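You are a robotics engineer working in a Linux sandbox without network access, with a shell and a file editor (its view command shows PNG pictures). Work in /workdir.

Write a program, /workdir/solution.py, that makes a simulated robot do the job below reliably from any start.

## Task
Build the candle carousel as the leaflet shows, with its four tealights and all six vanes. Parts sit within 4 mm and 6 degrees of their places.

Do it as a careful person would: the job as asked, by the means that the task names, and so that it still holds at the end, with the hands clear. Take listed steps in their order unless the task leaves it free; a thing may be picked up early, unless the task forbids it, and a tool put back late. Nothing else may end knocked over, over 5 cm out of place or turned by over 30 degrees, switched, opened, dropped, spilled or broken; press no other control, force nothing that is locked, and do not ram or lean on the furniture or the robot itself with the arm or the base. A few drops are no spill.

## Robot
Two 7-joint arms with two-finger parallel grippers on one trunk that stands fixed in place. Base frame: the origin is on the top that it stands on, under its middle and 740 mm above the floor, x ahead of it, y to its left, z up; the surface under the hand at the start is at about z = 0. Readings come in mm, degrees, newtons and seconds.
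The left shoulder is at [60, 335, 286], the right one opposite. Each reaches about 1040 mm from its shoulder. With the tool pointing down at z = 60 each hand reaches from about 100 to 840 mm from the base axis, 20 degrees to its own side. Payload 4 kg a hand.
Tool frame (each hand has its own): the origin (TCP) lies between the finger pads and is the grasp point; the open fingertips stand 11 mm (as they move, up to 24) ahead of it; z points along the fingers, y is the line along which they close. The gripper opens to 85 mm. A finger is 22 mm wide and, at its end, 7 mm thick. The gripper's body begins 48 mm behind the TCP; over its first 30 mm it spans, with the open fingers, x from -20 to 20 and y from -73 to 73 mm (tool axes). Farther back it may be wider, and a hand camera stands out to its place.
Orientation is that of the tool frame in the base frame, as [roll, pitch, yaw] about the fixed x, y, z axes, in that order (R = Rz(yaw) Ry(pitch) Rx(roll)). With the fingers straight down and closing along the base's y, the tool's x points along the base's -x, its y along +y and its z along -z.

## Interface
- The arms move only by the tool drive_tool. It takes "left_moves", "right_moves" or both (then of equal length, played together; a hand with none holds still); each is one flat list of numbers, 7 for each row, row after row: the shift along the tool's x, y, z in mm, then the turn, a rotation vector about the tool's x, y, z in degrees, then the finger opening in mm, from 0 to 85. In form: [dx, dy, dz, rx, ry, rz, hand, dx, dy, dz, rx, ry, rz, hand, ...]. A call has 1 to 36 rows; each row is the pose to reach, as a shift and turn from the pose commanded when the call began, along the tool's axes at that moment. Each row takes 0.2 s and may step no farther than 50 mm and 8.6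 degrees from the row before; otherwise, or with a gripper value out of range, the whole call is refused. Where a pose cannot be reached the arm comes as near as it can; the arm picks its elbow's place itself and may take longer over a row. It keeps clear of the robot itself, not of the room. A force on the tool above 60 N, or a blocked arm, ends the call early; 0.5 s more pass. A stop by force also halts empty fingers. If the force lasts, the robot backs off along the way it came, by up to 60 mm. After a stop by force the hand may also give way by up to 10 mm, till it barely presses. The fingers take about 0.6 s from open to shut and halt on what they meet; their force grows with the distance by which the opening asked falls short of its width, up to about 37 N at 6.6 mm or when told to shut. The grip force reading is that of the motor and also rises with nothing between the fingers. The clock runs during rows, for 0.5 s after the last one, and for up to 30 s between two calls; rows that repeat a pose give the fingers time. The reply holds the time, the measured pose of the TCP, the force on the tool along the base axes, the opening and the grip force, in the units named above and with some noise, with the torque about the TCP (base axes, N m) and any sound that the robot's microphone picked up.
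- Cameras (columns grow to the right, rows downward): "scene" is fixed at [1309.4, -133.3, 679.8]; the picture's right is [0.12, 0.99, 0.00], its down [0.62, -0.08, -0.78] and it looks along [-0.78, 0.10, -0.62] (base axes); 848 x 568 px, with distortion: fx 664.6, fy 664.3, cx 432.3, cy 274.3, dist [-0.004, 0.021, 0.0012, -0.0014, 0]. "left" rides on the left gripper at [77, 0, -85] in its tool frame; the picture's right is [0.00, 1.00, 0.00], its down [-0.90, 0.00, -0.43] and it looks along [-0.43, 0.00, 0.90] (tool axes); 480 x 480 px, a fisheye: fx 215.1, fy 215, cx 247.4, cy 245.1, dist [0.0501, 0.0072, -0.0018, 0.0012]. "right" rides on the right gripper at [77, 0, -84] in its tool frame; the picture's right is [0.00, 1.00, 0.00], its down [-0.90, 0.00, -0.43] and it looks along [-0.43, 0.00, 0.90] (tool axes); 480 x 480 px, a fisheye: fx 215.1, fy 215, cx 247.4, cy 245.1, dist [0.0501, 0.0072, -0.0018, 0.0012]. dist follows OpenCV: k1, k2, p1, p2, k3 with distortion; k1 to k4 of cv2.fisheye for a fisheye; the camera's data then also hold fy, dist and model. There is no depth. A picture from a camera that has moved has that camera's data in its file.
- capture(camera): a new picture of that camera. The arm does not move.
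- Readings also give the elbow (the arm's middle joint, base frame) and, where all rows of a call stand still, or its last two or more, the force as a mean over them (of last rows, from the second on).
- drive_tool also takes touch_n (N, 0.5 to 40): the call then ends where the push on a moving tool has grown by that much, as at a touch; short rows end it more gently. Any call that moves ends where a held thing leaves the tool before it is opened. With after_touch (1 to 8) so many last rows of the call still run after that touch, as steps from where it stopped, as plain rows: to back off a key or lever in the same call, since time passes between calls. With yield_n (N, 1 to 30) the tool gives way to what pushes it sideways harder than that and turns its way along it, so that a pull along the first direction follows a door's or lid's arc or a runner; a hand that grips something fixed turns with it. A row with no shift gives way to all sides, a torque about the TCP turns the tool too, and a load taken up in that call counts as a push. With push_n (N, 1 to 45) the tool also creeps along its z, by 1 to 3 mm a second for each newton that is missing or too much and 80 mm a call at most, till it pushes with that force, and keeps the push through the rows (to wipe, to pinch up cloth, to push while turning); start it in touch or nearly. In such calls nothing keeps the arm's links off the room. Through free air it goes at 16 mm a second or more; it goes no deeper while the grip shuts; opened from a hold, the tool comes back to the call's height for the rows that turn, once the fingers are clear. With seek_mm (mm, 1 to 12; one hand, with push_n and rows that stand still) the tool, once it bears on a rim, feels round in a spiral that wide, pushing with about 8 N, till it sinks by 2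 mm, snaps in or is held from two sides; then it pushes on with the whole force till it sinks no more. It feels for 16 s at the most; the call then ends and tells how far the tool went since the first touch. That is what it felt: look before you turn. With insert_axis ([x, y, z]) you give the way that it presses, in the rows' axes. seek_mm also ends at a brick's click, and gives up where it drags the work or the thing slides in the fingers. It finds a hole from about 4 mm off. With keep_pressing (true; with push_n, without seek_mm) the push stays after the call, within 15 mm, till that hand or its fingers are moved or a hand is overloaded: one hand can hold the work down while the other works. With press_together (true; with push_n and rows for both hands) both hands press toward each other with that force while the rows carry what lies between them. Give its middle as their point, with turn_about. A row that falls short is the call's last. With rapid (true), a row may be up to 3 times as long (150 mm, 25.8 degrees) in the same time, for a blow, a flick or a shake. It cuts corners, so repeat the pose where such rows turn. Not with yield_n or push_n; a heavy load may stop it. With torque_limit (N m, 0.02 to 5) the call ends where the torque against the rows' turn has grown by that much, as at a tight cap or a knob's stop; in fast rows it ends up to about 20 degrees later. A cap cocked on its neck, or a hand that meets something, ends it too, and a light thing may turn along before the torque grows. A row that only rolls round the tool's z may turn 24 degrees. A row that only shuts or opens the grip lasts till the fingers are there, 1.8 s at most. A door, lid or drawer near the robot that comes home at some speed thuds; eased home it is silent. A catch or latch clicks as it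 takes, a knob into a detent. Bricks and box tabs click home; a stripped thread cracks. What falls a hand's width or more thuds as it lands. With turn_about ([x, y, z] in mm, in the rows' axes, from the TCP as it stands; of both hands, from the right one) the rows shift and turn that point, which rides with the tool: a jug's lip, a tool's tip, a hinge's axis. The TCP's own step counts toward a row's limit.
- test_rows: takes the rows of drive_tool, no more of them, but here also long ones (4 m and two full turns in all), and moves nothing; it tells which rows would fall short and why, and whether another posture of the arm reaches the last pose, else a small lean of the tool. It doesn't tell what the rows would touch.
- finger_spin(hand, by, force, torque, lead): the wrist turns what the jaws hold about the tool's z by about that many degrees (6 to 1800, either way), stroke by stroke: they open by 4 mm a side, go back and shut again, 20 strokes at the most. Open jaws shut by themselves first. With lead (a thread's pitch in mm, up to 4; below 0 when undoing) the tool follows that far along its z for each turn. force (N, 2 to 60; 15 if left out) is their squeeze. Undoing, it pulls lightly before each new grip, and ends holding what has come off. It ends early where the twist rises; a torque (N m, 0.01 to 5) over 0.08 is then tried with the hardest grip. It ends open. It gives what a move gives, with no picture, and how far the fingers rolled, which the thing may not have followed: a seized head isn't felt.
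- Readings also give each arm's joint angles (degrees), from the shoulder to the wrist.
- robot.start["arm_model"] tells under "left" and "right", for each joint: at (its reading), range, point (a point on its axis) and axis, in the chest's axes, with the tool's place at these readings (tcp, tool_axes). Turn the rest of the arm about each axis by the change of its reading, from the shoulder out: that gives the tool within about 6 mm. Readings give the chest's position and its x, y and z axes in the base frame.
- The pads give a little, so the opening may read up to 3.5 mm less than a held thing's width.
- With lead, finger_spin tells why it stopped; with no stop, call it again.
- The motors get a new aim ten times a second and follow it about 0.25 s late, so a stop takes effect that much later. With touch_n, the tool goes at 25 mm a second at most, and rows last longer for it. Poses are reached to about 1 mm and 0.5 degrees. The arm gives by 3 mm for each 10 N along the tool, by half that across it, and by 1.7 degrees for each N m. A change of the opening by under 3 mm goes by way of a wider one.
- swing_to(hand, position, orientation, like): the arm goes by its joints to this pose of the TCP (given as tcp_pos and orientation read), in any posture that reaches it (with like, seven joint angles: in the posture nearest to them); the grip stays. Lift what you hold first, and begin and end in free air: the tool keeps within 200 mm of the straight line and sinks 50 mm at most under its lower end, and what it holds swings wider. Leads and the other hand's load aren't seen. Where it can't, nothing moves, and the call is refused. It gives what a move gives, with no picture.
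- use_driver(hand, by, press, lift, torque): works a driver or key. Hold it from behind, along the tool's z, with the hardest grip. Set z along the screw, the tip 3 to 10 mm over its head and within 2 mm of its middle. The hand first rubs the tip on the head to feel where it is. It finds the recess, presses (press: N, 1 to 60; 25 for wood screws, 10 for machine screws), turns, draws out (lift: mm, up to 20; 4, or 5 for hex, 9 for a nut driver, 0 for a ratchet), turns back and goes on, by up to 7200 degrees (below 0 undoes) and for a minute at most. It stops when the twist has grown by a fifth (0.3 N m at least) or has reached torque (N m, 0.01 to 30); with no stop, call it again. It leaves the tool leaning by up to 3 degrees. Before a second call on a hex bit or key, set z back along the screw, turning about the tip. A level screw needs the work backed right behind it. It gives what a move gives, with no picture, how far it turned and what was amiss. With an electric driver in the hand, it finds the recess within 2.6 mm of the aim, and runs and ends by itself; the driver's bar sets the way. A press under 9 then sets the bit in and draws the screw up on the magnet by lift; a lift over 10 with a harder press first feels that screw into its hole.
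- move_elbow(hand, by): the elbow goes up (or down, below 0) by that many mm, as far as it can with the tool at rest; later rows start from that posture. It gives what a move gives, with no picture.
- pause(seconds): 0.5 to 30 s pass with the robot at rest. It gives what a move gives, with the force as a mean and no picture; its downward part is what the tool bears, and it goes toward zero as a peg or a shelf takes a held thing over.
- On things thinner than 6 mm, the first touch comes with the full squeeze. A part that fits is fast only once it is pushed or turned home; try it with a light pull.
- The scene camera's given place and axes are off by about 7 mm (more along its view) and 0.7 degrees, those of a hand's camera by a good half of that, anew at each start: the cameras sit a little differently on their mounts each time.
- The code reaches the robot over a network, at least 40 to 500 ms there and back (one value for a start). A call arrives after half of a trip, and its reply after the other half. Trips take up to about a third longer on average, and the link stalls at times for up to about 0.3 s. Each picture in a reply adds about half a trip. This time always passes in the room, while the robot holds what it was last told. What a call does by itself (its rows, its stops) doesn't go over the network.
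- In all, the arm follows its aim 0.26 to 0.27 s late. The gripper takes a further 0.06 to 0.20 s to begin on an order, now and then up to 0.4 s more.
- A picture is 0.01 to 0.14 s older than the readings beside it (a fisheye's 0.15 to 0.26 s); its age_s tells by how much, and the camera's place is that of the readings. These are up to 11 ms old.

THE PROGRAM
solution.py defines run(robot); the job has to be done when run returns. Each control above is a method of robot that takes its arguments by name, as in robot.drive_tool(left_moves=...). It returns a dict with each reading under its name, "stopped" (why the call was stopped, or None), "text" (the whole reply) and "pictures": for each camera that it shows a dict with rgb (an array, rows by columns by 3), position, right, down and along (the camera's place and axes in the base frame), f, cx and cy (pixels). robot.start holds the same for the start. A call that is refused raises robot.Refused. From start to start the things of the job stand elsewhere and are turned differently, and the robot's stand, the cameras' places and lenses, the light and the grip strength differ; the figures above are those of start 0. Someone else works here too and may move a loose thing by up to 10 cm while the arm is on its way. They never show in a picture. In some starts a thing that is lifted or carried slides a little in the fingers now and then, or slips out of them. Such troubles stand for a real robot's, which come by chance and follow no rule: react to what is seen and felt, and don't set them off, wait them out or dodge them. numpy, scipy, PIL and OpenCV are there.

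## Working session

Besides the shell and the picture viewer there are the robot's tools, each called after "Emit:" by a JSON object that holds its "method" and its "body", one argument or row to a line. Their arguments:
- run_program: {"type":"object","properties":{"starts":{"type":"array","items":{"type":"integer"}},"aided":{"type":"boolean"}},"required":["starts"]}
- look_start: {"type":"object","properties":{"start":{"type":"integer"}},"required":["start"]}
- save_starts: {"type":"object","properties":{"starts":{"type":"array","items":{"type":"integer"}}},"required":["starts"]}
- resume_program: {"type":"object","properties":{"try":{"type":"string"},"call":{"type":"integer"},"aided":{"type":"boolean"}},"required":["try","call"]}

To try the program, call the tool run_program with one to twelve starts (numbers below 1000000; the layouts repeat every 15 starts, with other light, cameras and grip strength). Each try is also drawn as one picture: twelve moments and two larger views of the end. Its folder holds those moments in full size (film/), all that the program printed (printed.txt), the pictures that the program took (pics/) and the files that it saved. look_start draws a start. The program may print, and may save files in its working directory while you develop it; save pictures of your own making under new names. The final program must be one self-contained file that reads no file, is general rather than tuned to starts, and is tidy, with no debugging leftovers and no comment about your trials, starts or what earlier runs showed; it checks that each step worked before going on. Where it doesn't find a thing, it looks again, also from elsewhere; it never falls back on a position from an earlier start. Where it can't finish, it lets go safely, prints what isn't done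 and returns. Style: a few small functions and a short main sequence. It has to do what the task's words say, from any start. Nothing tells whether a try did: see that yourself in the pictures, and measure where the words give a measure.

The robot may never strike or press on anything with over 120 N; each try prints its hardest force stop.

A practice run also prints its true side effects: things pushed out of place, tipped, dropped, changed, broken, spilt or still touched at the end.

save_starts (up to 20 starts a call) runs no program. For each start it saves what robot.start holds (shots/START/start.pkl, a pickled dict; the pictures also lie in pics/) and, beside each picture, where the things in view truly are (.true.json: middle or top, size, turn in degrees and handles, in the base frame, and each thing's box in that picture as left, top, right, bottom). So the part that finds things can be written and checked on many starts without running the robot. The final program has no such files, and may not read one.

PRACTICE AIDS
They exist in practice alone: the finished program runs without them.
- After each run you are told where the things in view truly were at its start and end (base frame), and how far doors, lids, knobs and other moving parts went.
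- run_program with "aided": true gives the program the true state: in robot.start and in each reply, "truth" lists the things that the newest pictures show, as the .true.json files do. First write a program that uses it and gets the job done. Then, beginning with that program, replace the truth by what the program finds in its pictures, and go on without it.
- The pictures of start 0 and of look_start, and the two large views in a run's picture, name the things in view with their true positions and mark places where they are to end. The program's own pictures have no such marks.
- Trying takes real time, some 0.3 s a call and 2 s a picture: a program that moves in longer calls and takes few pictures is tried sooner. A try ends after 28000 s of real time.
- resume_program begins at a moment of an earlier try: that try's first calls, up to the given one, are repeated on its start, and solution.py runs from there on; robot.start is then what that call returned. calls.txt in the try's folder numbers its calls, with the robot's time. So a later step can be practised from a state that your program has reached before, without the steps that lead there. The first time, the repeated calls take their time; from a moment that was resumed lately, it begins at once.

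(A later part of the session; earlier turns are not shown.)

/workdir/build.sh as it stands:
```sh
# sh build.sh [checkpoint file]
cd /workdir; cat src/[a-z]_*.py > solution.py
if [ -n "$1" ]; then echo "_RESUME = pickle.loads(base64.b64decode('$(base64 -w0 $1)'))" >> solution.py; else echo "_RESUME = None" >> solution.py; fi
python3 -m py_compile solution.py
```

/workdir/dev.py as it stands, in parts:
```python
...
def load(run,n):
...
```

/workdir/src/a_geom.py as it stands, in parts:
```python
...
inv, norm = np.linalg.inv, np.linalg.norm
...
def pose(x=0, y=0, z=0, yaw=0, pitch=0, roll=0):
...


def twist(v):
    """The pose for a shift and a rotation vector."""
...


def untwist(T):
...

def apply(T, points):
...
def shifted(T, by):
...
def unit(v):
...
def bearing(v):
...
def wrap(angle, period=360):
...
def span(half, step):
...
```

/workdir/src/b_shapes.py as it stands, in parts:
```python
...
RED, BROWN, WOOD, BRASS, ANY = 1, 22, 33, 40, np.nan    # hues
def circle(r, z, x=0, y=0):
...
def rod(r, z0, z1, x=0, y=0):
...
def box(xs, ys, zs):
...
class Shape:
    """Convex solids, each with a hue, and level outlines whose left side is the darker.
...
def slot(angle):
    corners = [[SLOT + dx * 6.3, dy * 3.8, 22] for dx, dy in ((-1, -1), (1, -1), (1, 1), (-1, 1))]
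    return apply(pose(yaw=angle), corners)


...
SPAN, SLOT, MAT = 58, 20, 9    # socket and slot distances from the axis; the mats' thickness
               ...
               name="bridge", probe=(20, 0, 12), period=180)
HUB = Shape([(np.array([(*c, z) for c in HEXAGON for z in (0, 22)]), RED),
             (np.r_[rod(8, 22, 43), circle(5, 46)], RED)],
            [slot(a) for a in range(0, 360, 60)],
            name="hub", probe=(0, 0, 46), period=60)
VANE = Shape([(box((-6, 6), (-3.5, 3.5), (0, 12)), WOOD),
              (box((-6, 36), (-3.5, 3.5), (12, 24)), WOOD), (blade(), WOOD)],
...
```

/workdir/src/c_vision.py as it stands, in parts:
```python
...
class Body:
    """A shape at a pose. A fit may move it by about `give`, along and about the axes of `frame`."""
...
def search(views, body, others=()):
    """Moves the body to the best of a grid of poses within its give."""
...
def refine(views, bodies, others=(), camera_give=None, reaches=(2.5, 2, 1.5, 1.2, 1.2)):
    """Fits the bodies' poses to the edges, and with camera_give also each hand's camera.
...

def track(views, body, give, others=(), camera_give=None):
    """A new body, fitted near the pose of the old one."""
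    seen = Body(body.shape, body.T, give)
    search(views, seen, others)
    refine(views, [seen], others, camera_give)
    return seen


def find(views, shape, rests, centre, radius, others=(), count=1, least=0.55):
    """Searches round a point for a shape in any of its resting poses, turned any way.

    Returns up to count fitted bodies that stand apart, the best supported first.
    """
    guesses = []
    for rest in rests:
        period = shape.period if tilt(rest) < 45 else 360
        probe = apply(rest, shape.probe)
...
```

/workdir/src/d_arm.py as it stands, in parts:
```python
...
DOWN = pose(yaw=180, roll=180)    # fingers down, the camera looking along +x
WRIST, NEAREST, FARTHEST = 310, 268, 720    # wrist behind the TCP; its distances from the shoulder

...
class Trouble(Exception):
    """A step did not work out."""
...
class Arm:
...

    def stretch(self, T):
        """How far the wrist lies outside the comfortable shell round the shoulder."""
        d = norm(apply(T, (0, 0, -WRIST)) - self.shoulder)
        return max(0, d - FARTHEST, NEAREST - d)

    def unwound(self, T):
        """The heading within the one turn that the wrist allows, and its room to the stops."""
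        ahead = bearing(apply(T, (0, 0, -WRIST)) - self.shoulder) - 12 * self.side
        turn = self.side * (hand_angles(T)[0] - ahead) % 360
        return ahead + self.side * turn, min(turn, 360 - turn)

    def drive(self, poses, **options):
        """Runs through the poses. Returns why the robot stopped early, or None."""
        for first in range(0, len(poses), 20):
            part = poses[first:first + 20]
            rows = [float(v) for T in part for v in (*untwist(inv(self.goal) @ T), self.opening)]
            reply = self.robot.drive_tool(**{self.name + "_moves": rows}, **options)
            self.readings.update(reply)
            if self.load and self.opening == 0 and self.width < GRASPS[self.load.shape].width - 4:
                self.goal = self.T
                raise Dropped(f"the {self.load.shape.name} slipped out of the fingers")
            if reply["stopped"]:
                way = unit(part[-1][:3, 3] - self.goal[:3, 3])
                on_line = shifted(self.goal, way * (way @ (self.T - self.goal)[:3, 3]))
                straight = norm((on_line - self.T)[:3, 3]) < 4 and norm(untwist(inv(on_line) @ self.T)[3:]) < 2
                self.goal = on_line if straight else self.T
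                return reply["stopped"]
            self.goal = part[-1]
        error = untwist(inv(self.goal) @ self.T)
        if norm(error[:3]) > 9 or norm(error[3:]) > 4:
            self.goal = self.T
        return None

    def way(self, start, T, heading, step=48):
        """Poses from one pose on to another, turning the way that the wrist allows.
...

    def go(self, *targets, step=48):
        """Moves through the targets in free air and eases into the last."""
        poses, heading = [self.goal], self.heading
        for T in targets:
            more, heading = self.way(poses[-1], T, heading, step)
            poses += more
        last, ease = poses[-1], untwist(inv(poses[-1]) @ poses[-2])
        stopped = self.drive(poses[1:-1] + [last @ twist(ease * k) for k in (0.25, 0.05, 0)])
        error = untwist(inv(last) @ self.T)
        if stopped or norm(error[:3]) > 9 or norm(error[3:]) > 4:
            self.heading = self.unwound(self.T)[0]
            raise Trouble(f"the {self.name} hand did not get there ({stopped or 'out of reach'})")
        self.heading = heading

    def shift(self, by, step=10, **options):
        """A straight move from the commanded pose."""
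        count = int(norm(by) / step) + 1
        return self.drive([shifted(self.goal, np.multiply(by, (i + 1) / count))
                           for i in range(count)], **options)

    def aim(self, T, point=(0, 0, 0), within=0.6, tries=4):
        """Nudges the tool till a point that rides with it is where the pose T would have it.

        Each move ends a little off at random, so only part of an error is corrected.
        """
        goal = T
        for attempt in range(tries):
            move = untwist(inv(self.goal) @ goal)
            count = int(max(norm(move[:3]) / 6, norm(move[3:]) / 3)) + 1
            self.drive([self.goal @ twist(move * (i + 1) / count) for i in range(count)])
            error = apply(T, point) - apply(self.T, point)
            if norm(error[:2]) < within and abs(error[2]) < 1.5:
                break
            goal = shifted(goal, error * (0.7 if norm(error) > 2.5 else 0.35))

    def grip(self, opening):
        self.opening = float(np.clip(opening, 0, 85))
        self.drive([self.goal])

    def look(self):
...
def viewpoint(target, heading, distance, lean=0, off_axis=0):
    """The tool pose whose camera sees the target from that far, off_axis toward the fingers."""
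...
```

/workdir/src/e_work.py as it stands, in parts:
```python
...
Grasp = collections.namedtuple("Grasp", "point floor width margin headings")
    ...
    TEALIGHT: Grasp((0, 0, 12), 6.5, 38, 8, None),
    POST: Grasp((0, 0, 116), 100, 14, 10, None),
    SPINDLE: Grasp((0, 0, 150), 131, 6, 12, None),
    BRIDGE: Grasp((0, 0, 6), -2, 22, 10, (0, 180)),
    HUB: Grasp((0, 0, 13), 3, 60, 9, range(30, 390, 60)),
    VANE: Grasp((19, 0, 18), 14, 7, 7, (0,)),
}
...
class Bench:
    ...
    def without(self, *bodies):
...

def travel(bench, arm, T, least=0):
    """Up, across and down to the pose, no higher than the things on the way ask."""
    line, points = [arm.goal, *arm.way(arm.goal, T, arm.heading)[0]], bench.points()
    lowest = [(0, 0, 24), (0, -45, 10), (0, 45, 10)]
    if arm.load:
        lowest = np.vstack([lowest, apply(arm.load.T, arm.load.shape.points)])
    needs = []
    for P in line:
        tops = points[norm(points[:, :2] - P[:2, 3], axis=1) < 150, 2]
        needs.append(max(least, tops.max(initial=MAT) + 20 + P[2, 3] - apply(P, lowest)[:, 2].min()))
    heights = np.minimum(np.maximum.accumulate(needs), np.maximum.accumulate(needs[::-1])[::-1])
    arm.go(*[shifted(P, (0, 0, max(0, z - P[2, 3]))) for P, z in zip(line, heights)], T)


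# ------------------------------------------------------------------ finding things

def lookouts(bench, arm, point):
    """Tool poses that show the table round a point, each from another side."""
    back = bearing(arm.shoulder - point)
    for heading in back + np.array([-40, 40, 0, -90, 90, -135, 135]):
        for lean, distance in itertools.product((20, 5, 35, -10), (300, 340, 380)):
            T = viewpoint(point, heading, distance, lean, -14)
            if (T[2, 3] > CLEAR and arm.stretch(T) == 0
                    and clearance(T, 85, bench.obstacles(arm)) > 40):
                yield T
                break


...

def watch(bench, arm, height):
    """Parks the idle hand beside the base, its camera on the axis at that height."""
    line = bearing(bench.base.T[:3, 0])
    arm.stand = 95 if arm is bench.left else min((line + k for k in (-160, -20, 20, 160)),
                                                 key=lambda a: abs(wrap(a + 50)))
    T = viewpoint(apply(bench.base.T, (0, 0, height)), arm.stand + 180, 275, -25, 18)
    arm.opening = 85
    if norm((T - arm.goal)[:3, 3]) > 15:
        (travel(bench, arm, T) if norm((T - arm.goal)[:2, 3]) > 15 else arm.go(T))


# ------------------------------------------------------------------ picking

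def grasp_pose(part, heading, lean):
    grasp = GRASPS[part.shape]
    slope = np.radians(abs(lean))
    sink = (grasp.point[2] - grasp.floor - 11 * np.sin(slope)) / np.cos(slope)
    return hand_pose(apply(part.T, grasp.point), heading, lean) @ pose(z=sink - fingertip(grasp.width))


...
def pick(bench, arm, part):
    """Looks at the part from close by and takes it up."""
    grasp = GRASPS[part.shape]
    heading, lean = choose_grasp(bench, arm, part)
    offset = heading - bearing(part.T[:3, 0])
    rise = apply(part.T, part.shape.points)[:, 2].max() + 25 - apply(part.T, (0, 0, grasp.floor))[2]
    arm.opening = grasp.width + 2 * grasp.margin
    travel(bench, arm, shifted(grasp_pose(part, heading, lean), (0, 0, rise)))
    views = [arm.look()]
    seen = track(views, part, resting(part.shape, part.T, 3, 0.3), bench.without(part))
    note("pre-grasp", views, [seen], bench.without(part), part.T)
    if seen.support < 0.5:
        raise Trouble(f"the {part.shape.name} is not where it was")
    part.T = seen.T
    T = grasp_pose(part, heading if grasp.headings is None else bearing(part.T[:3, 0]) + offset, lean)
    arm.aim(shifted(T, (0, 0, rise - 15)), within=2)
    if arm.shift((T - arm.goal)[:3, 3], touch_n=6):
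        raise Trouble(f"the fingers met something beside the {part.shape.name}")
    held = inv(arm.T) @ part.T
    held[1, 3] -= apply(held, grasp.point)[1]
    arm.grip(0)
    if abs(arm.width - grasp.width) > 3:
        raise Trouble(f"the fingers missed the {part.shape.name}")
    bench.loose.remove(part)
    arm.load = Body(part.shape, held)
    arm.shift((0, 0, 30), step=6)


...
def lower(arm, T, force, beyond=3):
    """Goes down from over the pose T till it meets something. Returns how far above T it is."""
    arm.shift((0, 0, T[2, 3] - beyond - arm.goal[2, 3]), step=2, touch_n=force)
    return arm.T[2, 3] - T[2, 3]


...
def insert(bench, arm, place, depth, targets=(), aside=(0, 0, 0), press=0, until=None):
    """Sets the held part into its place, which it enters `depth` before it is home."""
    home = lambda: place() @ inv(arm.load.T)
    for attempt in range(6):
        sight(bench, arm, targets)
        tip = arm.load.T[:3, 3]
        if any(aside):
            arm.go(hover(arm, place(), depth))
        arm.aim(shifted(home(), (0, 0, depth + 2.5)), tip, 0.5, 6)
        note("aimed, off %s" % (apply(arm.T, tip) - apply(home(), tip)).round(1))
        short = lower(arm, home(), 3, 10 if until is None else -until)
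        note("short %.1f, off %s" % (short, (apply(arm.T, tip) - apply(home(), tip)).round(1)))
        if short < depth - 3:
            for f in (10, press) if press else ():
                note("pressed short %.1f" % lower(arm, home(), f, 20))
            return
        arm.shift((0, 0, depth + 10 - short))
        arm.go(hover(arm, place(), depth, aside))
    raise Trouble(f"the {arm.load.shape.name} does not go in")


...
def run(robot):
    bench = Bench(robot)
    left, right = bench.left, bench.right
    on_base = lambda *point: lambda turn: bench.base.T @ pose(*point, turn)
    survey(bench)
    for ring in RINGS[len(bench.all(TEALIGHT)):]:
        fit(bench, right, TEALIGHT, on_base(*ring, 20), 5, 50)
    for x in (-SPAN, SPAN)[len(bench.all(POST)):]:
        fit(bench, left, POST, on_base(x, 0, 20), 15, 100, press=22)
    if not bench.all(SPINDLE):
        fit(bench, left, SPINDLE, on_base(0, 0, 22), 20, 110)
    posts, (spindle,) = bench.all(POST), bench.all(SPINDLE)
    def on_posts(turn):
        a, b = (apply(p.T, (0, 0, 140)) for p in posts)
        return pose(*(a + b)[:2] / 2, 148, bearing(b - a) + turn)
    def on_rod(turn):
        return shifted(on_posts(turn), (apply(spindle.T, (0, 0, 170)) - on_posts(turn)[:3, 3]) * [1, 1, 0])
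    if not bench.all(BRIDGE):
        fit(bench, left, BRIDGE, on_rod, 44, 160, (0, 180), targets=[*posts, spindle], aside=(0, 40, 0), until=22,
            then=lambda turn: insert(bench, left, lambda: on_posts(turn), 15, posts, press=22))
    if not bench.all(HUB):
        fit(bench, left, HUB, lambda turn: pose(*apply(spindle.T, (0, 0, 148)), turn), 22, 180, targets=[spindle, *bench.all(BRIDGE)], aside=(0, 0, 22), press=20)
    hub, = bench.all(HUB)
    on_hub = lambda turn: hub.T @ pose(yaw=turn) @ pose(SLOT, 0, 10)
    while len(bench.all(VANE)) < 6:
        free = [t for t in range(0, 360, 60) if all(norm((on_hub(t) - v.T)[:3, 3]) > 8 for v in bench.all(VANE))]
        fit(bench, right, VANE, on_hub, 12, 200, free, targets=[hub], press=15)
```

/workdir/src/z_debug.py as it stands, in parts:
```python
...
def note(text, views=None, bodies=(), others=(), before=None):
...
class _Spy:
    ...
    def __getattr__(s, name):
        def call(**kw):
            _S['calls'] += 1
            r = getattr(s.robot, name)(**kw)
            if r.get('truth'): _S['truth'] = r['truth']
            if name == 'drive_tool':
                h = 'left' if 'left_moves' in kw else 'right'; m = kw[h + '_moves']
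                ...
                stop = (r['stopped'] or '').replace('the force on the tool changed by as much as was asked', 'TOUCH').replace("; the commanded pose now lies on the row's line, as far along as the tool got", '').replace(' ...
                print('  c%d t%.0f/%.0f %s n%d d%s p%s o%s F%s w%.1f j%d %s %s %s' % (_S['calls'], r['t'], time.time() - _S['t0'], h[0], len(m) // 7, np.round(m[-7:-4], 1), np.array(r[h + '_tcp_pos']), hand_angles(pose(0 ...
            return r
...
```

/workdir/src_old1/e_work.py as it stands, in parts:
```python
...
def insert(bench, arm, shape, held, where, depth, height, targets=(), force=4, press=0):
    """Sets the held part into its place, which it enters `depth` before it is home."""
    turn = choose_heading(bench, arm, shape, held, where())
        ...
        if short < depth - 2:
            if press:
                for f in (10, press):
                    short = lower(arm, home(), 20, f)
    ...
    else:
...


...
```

View /workdir/v/a.png

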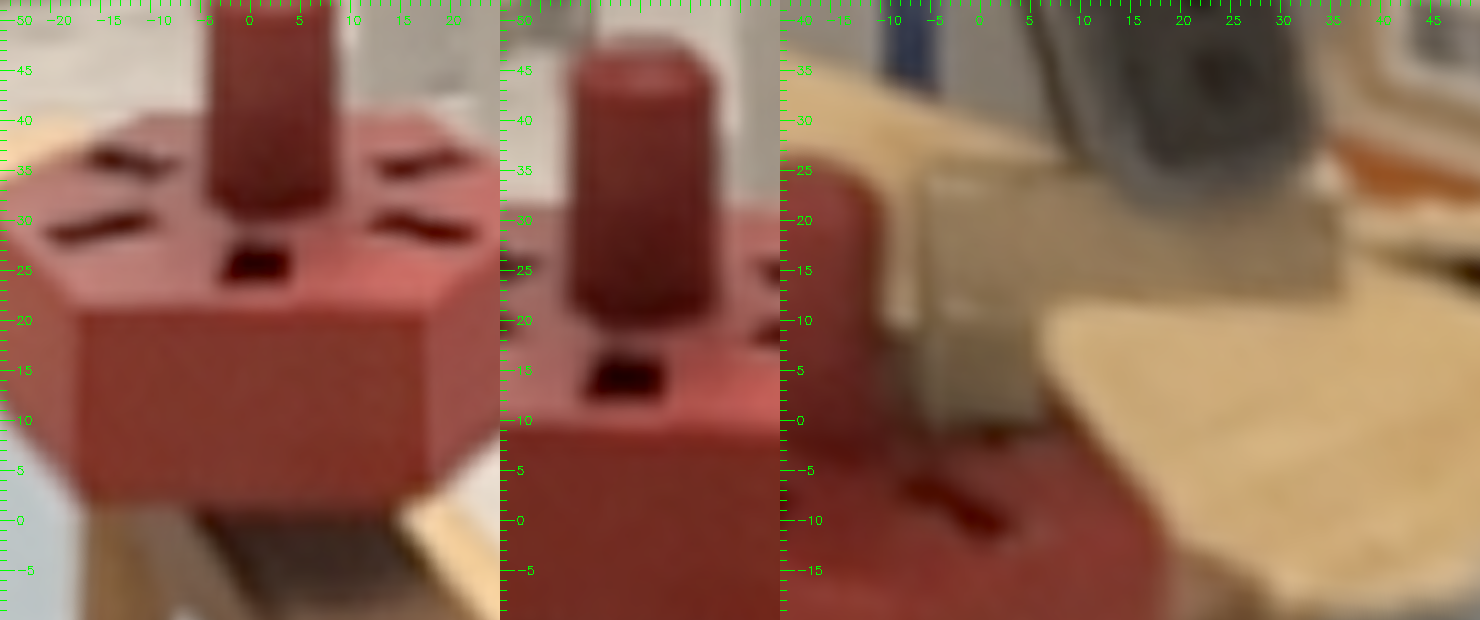

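```bash
cd /workdir && python3 - <<'EOF'
s=open('src/b_shapes.py').read()
s=s.replace("dy * 3.8, 22]","dy * 3.8, 20]").replace("for z in (0, 22)]), RED)","for z in (0, 20)]), RED)").replace("rod(8, 22, 43), circle(5, 46)","rod(8, 20, 44), circle(6, 46)")
s=s.replace("VANE = Shape([(box((-6, 6), (-3.5, 3.5), (0, 12)), WOOD),","VANE = Shape([(np.r_[box((-5, 5), (-2.5, 2.5), [-2]), box((-6, 6), (-3.5, 3.5), (0, 12))], WOOD),")
open('src/b_shapes.py','w').write(s)

s=open('src/c_vision.py').read()
a=s.index('def track(');b=s.index('def find(')
s=s[:a]+'''def track(views, body, give, others=(), camera_give=None):
    """A new body, fitted near the pose of the old one."""
    seen = Body(body.shape, body.T, give, body.frame if body.pivoted else None)
    search(views, seen, others)
    refine(views, [seen], others, camera_give)
    return seen


'''.replace(", body.frame if body.pivoted else None","")+s[b:]
open('src/c_vision.py','w').write(s)

s=open('src/d_arm.py').read()
s=s.replace('''WRIST, NEAREST, FARTHEST = 310, 268, 720    # wrist behind the TCP; its distances from the shoulder''','''UPPER_ARM, FOREARM, WRIST = 421, 314, 310    # the last is from the wrist to the TCP
NEAREST, FARTHEST, MOST_BEND = 268, 720, 106    # limits of the wrist: from the shoulder, in degrees''')
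a=s.index('    def stretch(');b=s.index('    def unwound(')
s=s[:a]+'''    def elbow(self, T):
        """The highest place that the elbow can take with the tool at this pose."""
        line = apply(T, (0, 0, -WRIST)) - self.shoulder
        along = min(UPPER_ARM, (UPPER_ARM ** 2 - FOREARM ** 2 + line @ line) / (2 * norm(line)))
        up = unit(np.cross(np.cross(line, (0, 0, 1)), line))
        return self.shoulder + along * unit(line) + np.sqrt(UPPER_ARM ** 2 - along ** 2) * up

    def strain(self, T):
        """How far the pose lies outside of what the arm reaches at ease with its elbow up."""
        wrist = apply(T, (0, 0, -WRIST))
        line = wrist - self.shoulder
        bend = np.degrees(np.arccos(np.clip(unit(wrist - self.elbow(T)) @ T[:3, 2], -1, 1)))
        return max(0, norm(line) - FARTHEST, NEAREST - norm(line), 0.2 * (170 - norm(line[:2])),
                   3 * (bend - MOST_BEND), 15 - bend)

    def raise_elbow(self):
        if self.readings[self.name + "_elbow"][2] < self.elbow(self.T)[2] - 30:
            self.readings.update(self.robot.move_elbow(hand=self.name, by=400))

'''+s[b:]
a=s.index('    def go(self');b=s.index('    def shift(self')
s=s[:a]+'''    def go(self, *targets, step=48):
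        """Moves through the targets in free air, elbow up, and eases into the last."""
        poses, heading = [self.goal], self.heading
        for T in targets:
            more, heading = self.way(poses[-1], T, heading, step)
            poses += more
        last, ease = poses[-1], untwist(inv(poses[-1]) @ poses[-2])
        poses = poses[1:-1] + [last @ twist(ease * k) for k in (0.25, 0.05, 0)]
        for part in np.array_split(poses, len(poses) // 16 + 1):
            stopped = self.drive(part)
            if stopped or self.misses(part[-1]):
                self.goal, self.heading = self.T, self.unwound(self.T)[0]
                raise Trouble(f"the {self.name} hand did not get there ({stopped or 'out of reach'})")
            self.raise_elbow()
        self.heading = heading

    def misses(self, T):
        error = untwist(inv(T) @ self.T)
        return norm(error[:3]) > 12 or norm(error[3:]) > 5

'''+s[b:]
s=s.replace('''        error = untwist(inv(self.goal) @ self.T)
        if norm(error[:3]) > 9 or norm(error[3:]) > 4:
            self.goal = self.T
''','''        if self.misses(self.goal):
            self.goal = self.T
''')
a=s.index('    def aim(self');b=s.index('    def grip(self')
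s=s[:a]+'''    def aim(self, T, point=(0, 0, 0), within=0.6, tries=4):
        """Nudges the tool till a point that rides with it is where the pose T would have it.

        Each move ends a little off at random, so only part of an error is corrected.
        Returns False where it met something.
        """
        goal = T
        for _ in range(tries):
            move = untwist(inv(self.goal) @ goal)
            count = int(max(norm(move[:3]) / 4, norm(move[3:]) / 2)) + 1
            if self.drive([self.goal @ twist(move * (i + 1) / count) for i in range(count)], touch_n=4):
                return False
            error = apply(T, point) - apply(self.T, point)
            if norm(error[:2]) < within and abs(error[2]) < max(1, within):
                break
            goal = shifted(goal, error * (0.7 if norm(error) > 2.5 else 0.4))
        return True

'''+s[b:]
open('src/d_arm.py','w').write(s)

s=open('src/e_work.py').read()
s=s.replace("arm.stretch(","arm.strain(")
s=s.replace("HUB: Grasp((0, 0, 13), 3, 60, 9,","HUB: Grasp((0, 0, 12), 5, 60, 9,").replace("VANE: Grasp((19, 0, 18), 14, 7, 7, (0,))","VANE: Grasp((13, 0, 19), 13.5, 7, 5, (0,))")
s=s.replace("POST: Grasp((0, 0, 116), 100,","POST: Grasp((0, 0, 114), 98,")
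a=s.index('def travel(');b=s.index('# ------------------------------------------------------------------ finding things')
s=s[:a]+'''def raised(bench, arm, line, least):
    """The poses of a way, lifted over what stands near it: up first, down last."""
    hand = arm.body().shape.points[::12]
    if arm.load:
        hand = np.vstack([hand, apply(arm.load.T, arm.load.shape.points[::4])])
    needs = np.full(len(line), float(least))
    for body in bench.without():
        points = apply(body.T, body.shape.points)
        middle = (points.max(0) + points.min(0))[:2] / 2
        radius = norm(points[:, :2] - middle, axis=1).max() + (45 if body in bench.loose else 90)
        for i, P in enumerate(line):
            over = apply(P, hand)
            floor = np.where(norm(over[:, :2] - middle, axis=1) < radius, points[:, 2].max(), MAT)
            needs[i] = max(needs[i], P[2, 3] + (floor + 18 - over[:, 2]).max())
    heights = np.minimum(np.maximum.accumulate(needs), np.maximum.accumulate(needs[::-1])[::-1])
    return [shifted(P, (0, 0, max(0, z - P[2, 3]))) for P, z in zip(line, heights)]


def travel(bench, arm, T, least=0):
    """Goes to the pose over all that stands on the way, and feels its way down at the end."""
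    lines, start = [], arm.goal
    for share in (None, 0.5, 0.2, 0.8, 0, 1):    # where on the way the hand turns
        line, heading = [start], arm.heading
        middle = start[:3, 3] + (share or 0) * (T - start)[:3, 3]
        for P in [shifted(Q, middle - Q[:3, 3]) for Q in (start, T) if share is not None] + [T]:
            more, heading = arm.way(line[-1], P, heading, 40)
            line += more
        lines.append(raised(bench, arm, line, least))
    line = min(lines, key=lambda line: max(map(arm.strain, line)) + 0.1 * len(line))
    arm.go(*line)
    if line[-1][2, 3] > T[2, 3] + 1 and arm.shift((T - arm.goal)[:3, 3], touch_n=5):
        arm.shift((0, 0, 20))
        raise Trouble(f"the {arm.name} hand met something on its way down")
    arm.raise_elbow()


'''+s[b:]
a=s.index('def watch(');b=s.index('# ------------------------------------------------------------------ picking')
s=s[:a]+'''def watch(bench, arm, height):
    """Parks the idle hand beside the base, its camera on the axis at that height."""
    line, target = bearing(bench.base.T[:3, 0]), apply(bench.base.T, (0, 0, height))
    wanted = 95 if arm is bench.left else -50

    def stand(azimuth, lean):
        return viewpoint(target, azimuth + 180, 275, lean, 16)

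    def cost(choice):
        in_line = max(0, 22 - abs(wrap(choice[0] - line, 180)))
        return abs(choice[0] - wanted) + 2 * choice[1] + 10 * arm.strain(stand(*choice)) + 4 * in_line

    arm.stand, lean = min(itertools.product(wanted + span(35, 5), range(-25, 5, 5)), key=cost)
    T, arm.opening = stand(arm.stand, lean), 85
    if arm.misses(T):
        travel(bench, arm, T)


'''+s[b:]
s=s.replace('''    arm.aim(shifted(T, (0, 0, rise - 15)), within=2)
    if arm.shift((T - arm.goal)[:3, 3], touch_n=6):
        raise Trouble(f"the fingers met something beside the {part.shape.name}")
''','''    if not (arm.aim(shifted(T, (0, 0, rise - 15)), within=2) and arm.aim(T, within=0.9)):
        raise Trouble(f"the fingers met something beside the {part.shape.name}")
''')
s=s.replace('''        arm.aim(shifted(home(), (0, 0, depth + 2.5)), tip, 0.5, 6)
''','''        if not arm.aim(shifted(home(), (0, 0, depth + 2.5)), tip, 0.5, 6):
            note("touched in aim")
''')
s=s.replace("short = lower(arm, home(), 3, 10 if until is None else -until)","short = lower(arm, home(), 2.5, 3 if until is None else -until)")
s=s.replace('''            for f in (10, press) if press else ():
                note("pressed short %.1f" % lower(arm, home(), f, 20))''','''            if press:
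                note("pressed short %.1f" % lower(arm, home(), press, 10))''')
s=s.replace("step=2, touch_n=force","step=1.5, touch_n=force")
s=s.replace("pose(*apply(spindle.T, (0, 0, 148)), turn), 22, 180","pose(*apply(spindle.T, (0, 0, 150)), turn), 20, 170")
s=s.replace("pose(SLOT, 0, 10)","pose(SLOT, 0, 8)").replace("on_hub, 12, 200, free, targets=[hub], press=15","on_hub, 14, 200, free, targets=[hub], press=6").replace("press=22","press=15").replace("press=20","press=15")
s=s.replace('''        if short < depth - 3:''','''        if short < depth - 4:''')
open('src/e_work.py','w').write(s)

s=open('src/z_debug.py').read()
s=s.replace('''w%.1f j%d %s %s %s' % (''','''w%.1f j%d,%d e%d %s %s %s' % (''').replace("r[h + '_joint angles'][6], ','","r[h + '_joint angles'][5], r[h + '_joint angles'][6], r[h + '_elbow'][2], ','")
s=s.replace("            return r\n        return call","            if name == 'move_elbow': print('  ELBOW', kw, r[kw['hand'] + '_elbow'])\n            return r\n        return call")
open('src/z_debug.py','w').write(s)
EOF
sh build.sh
```

```text
(no output)
```

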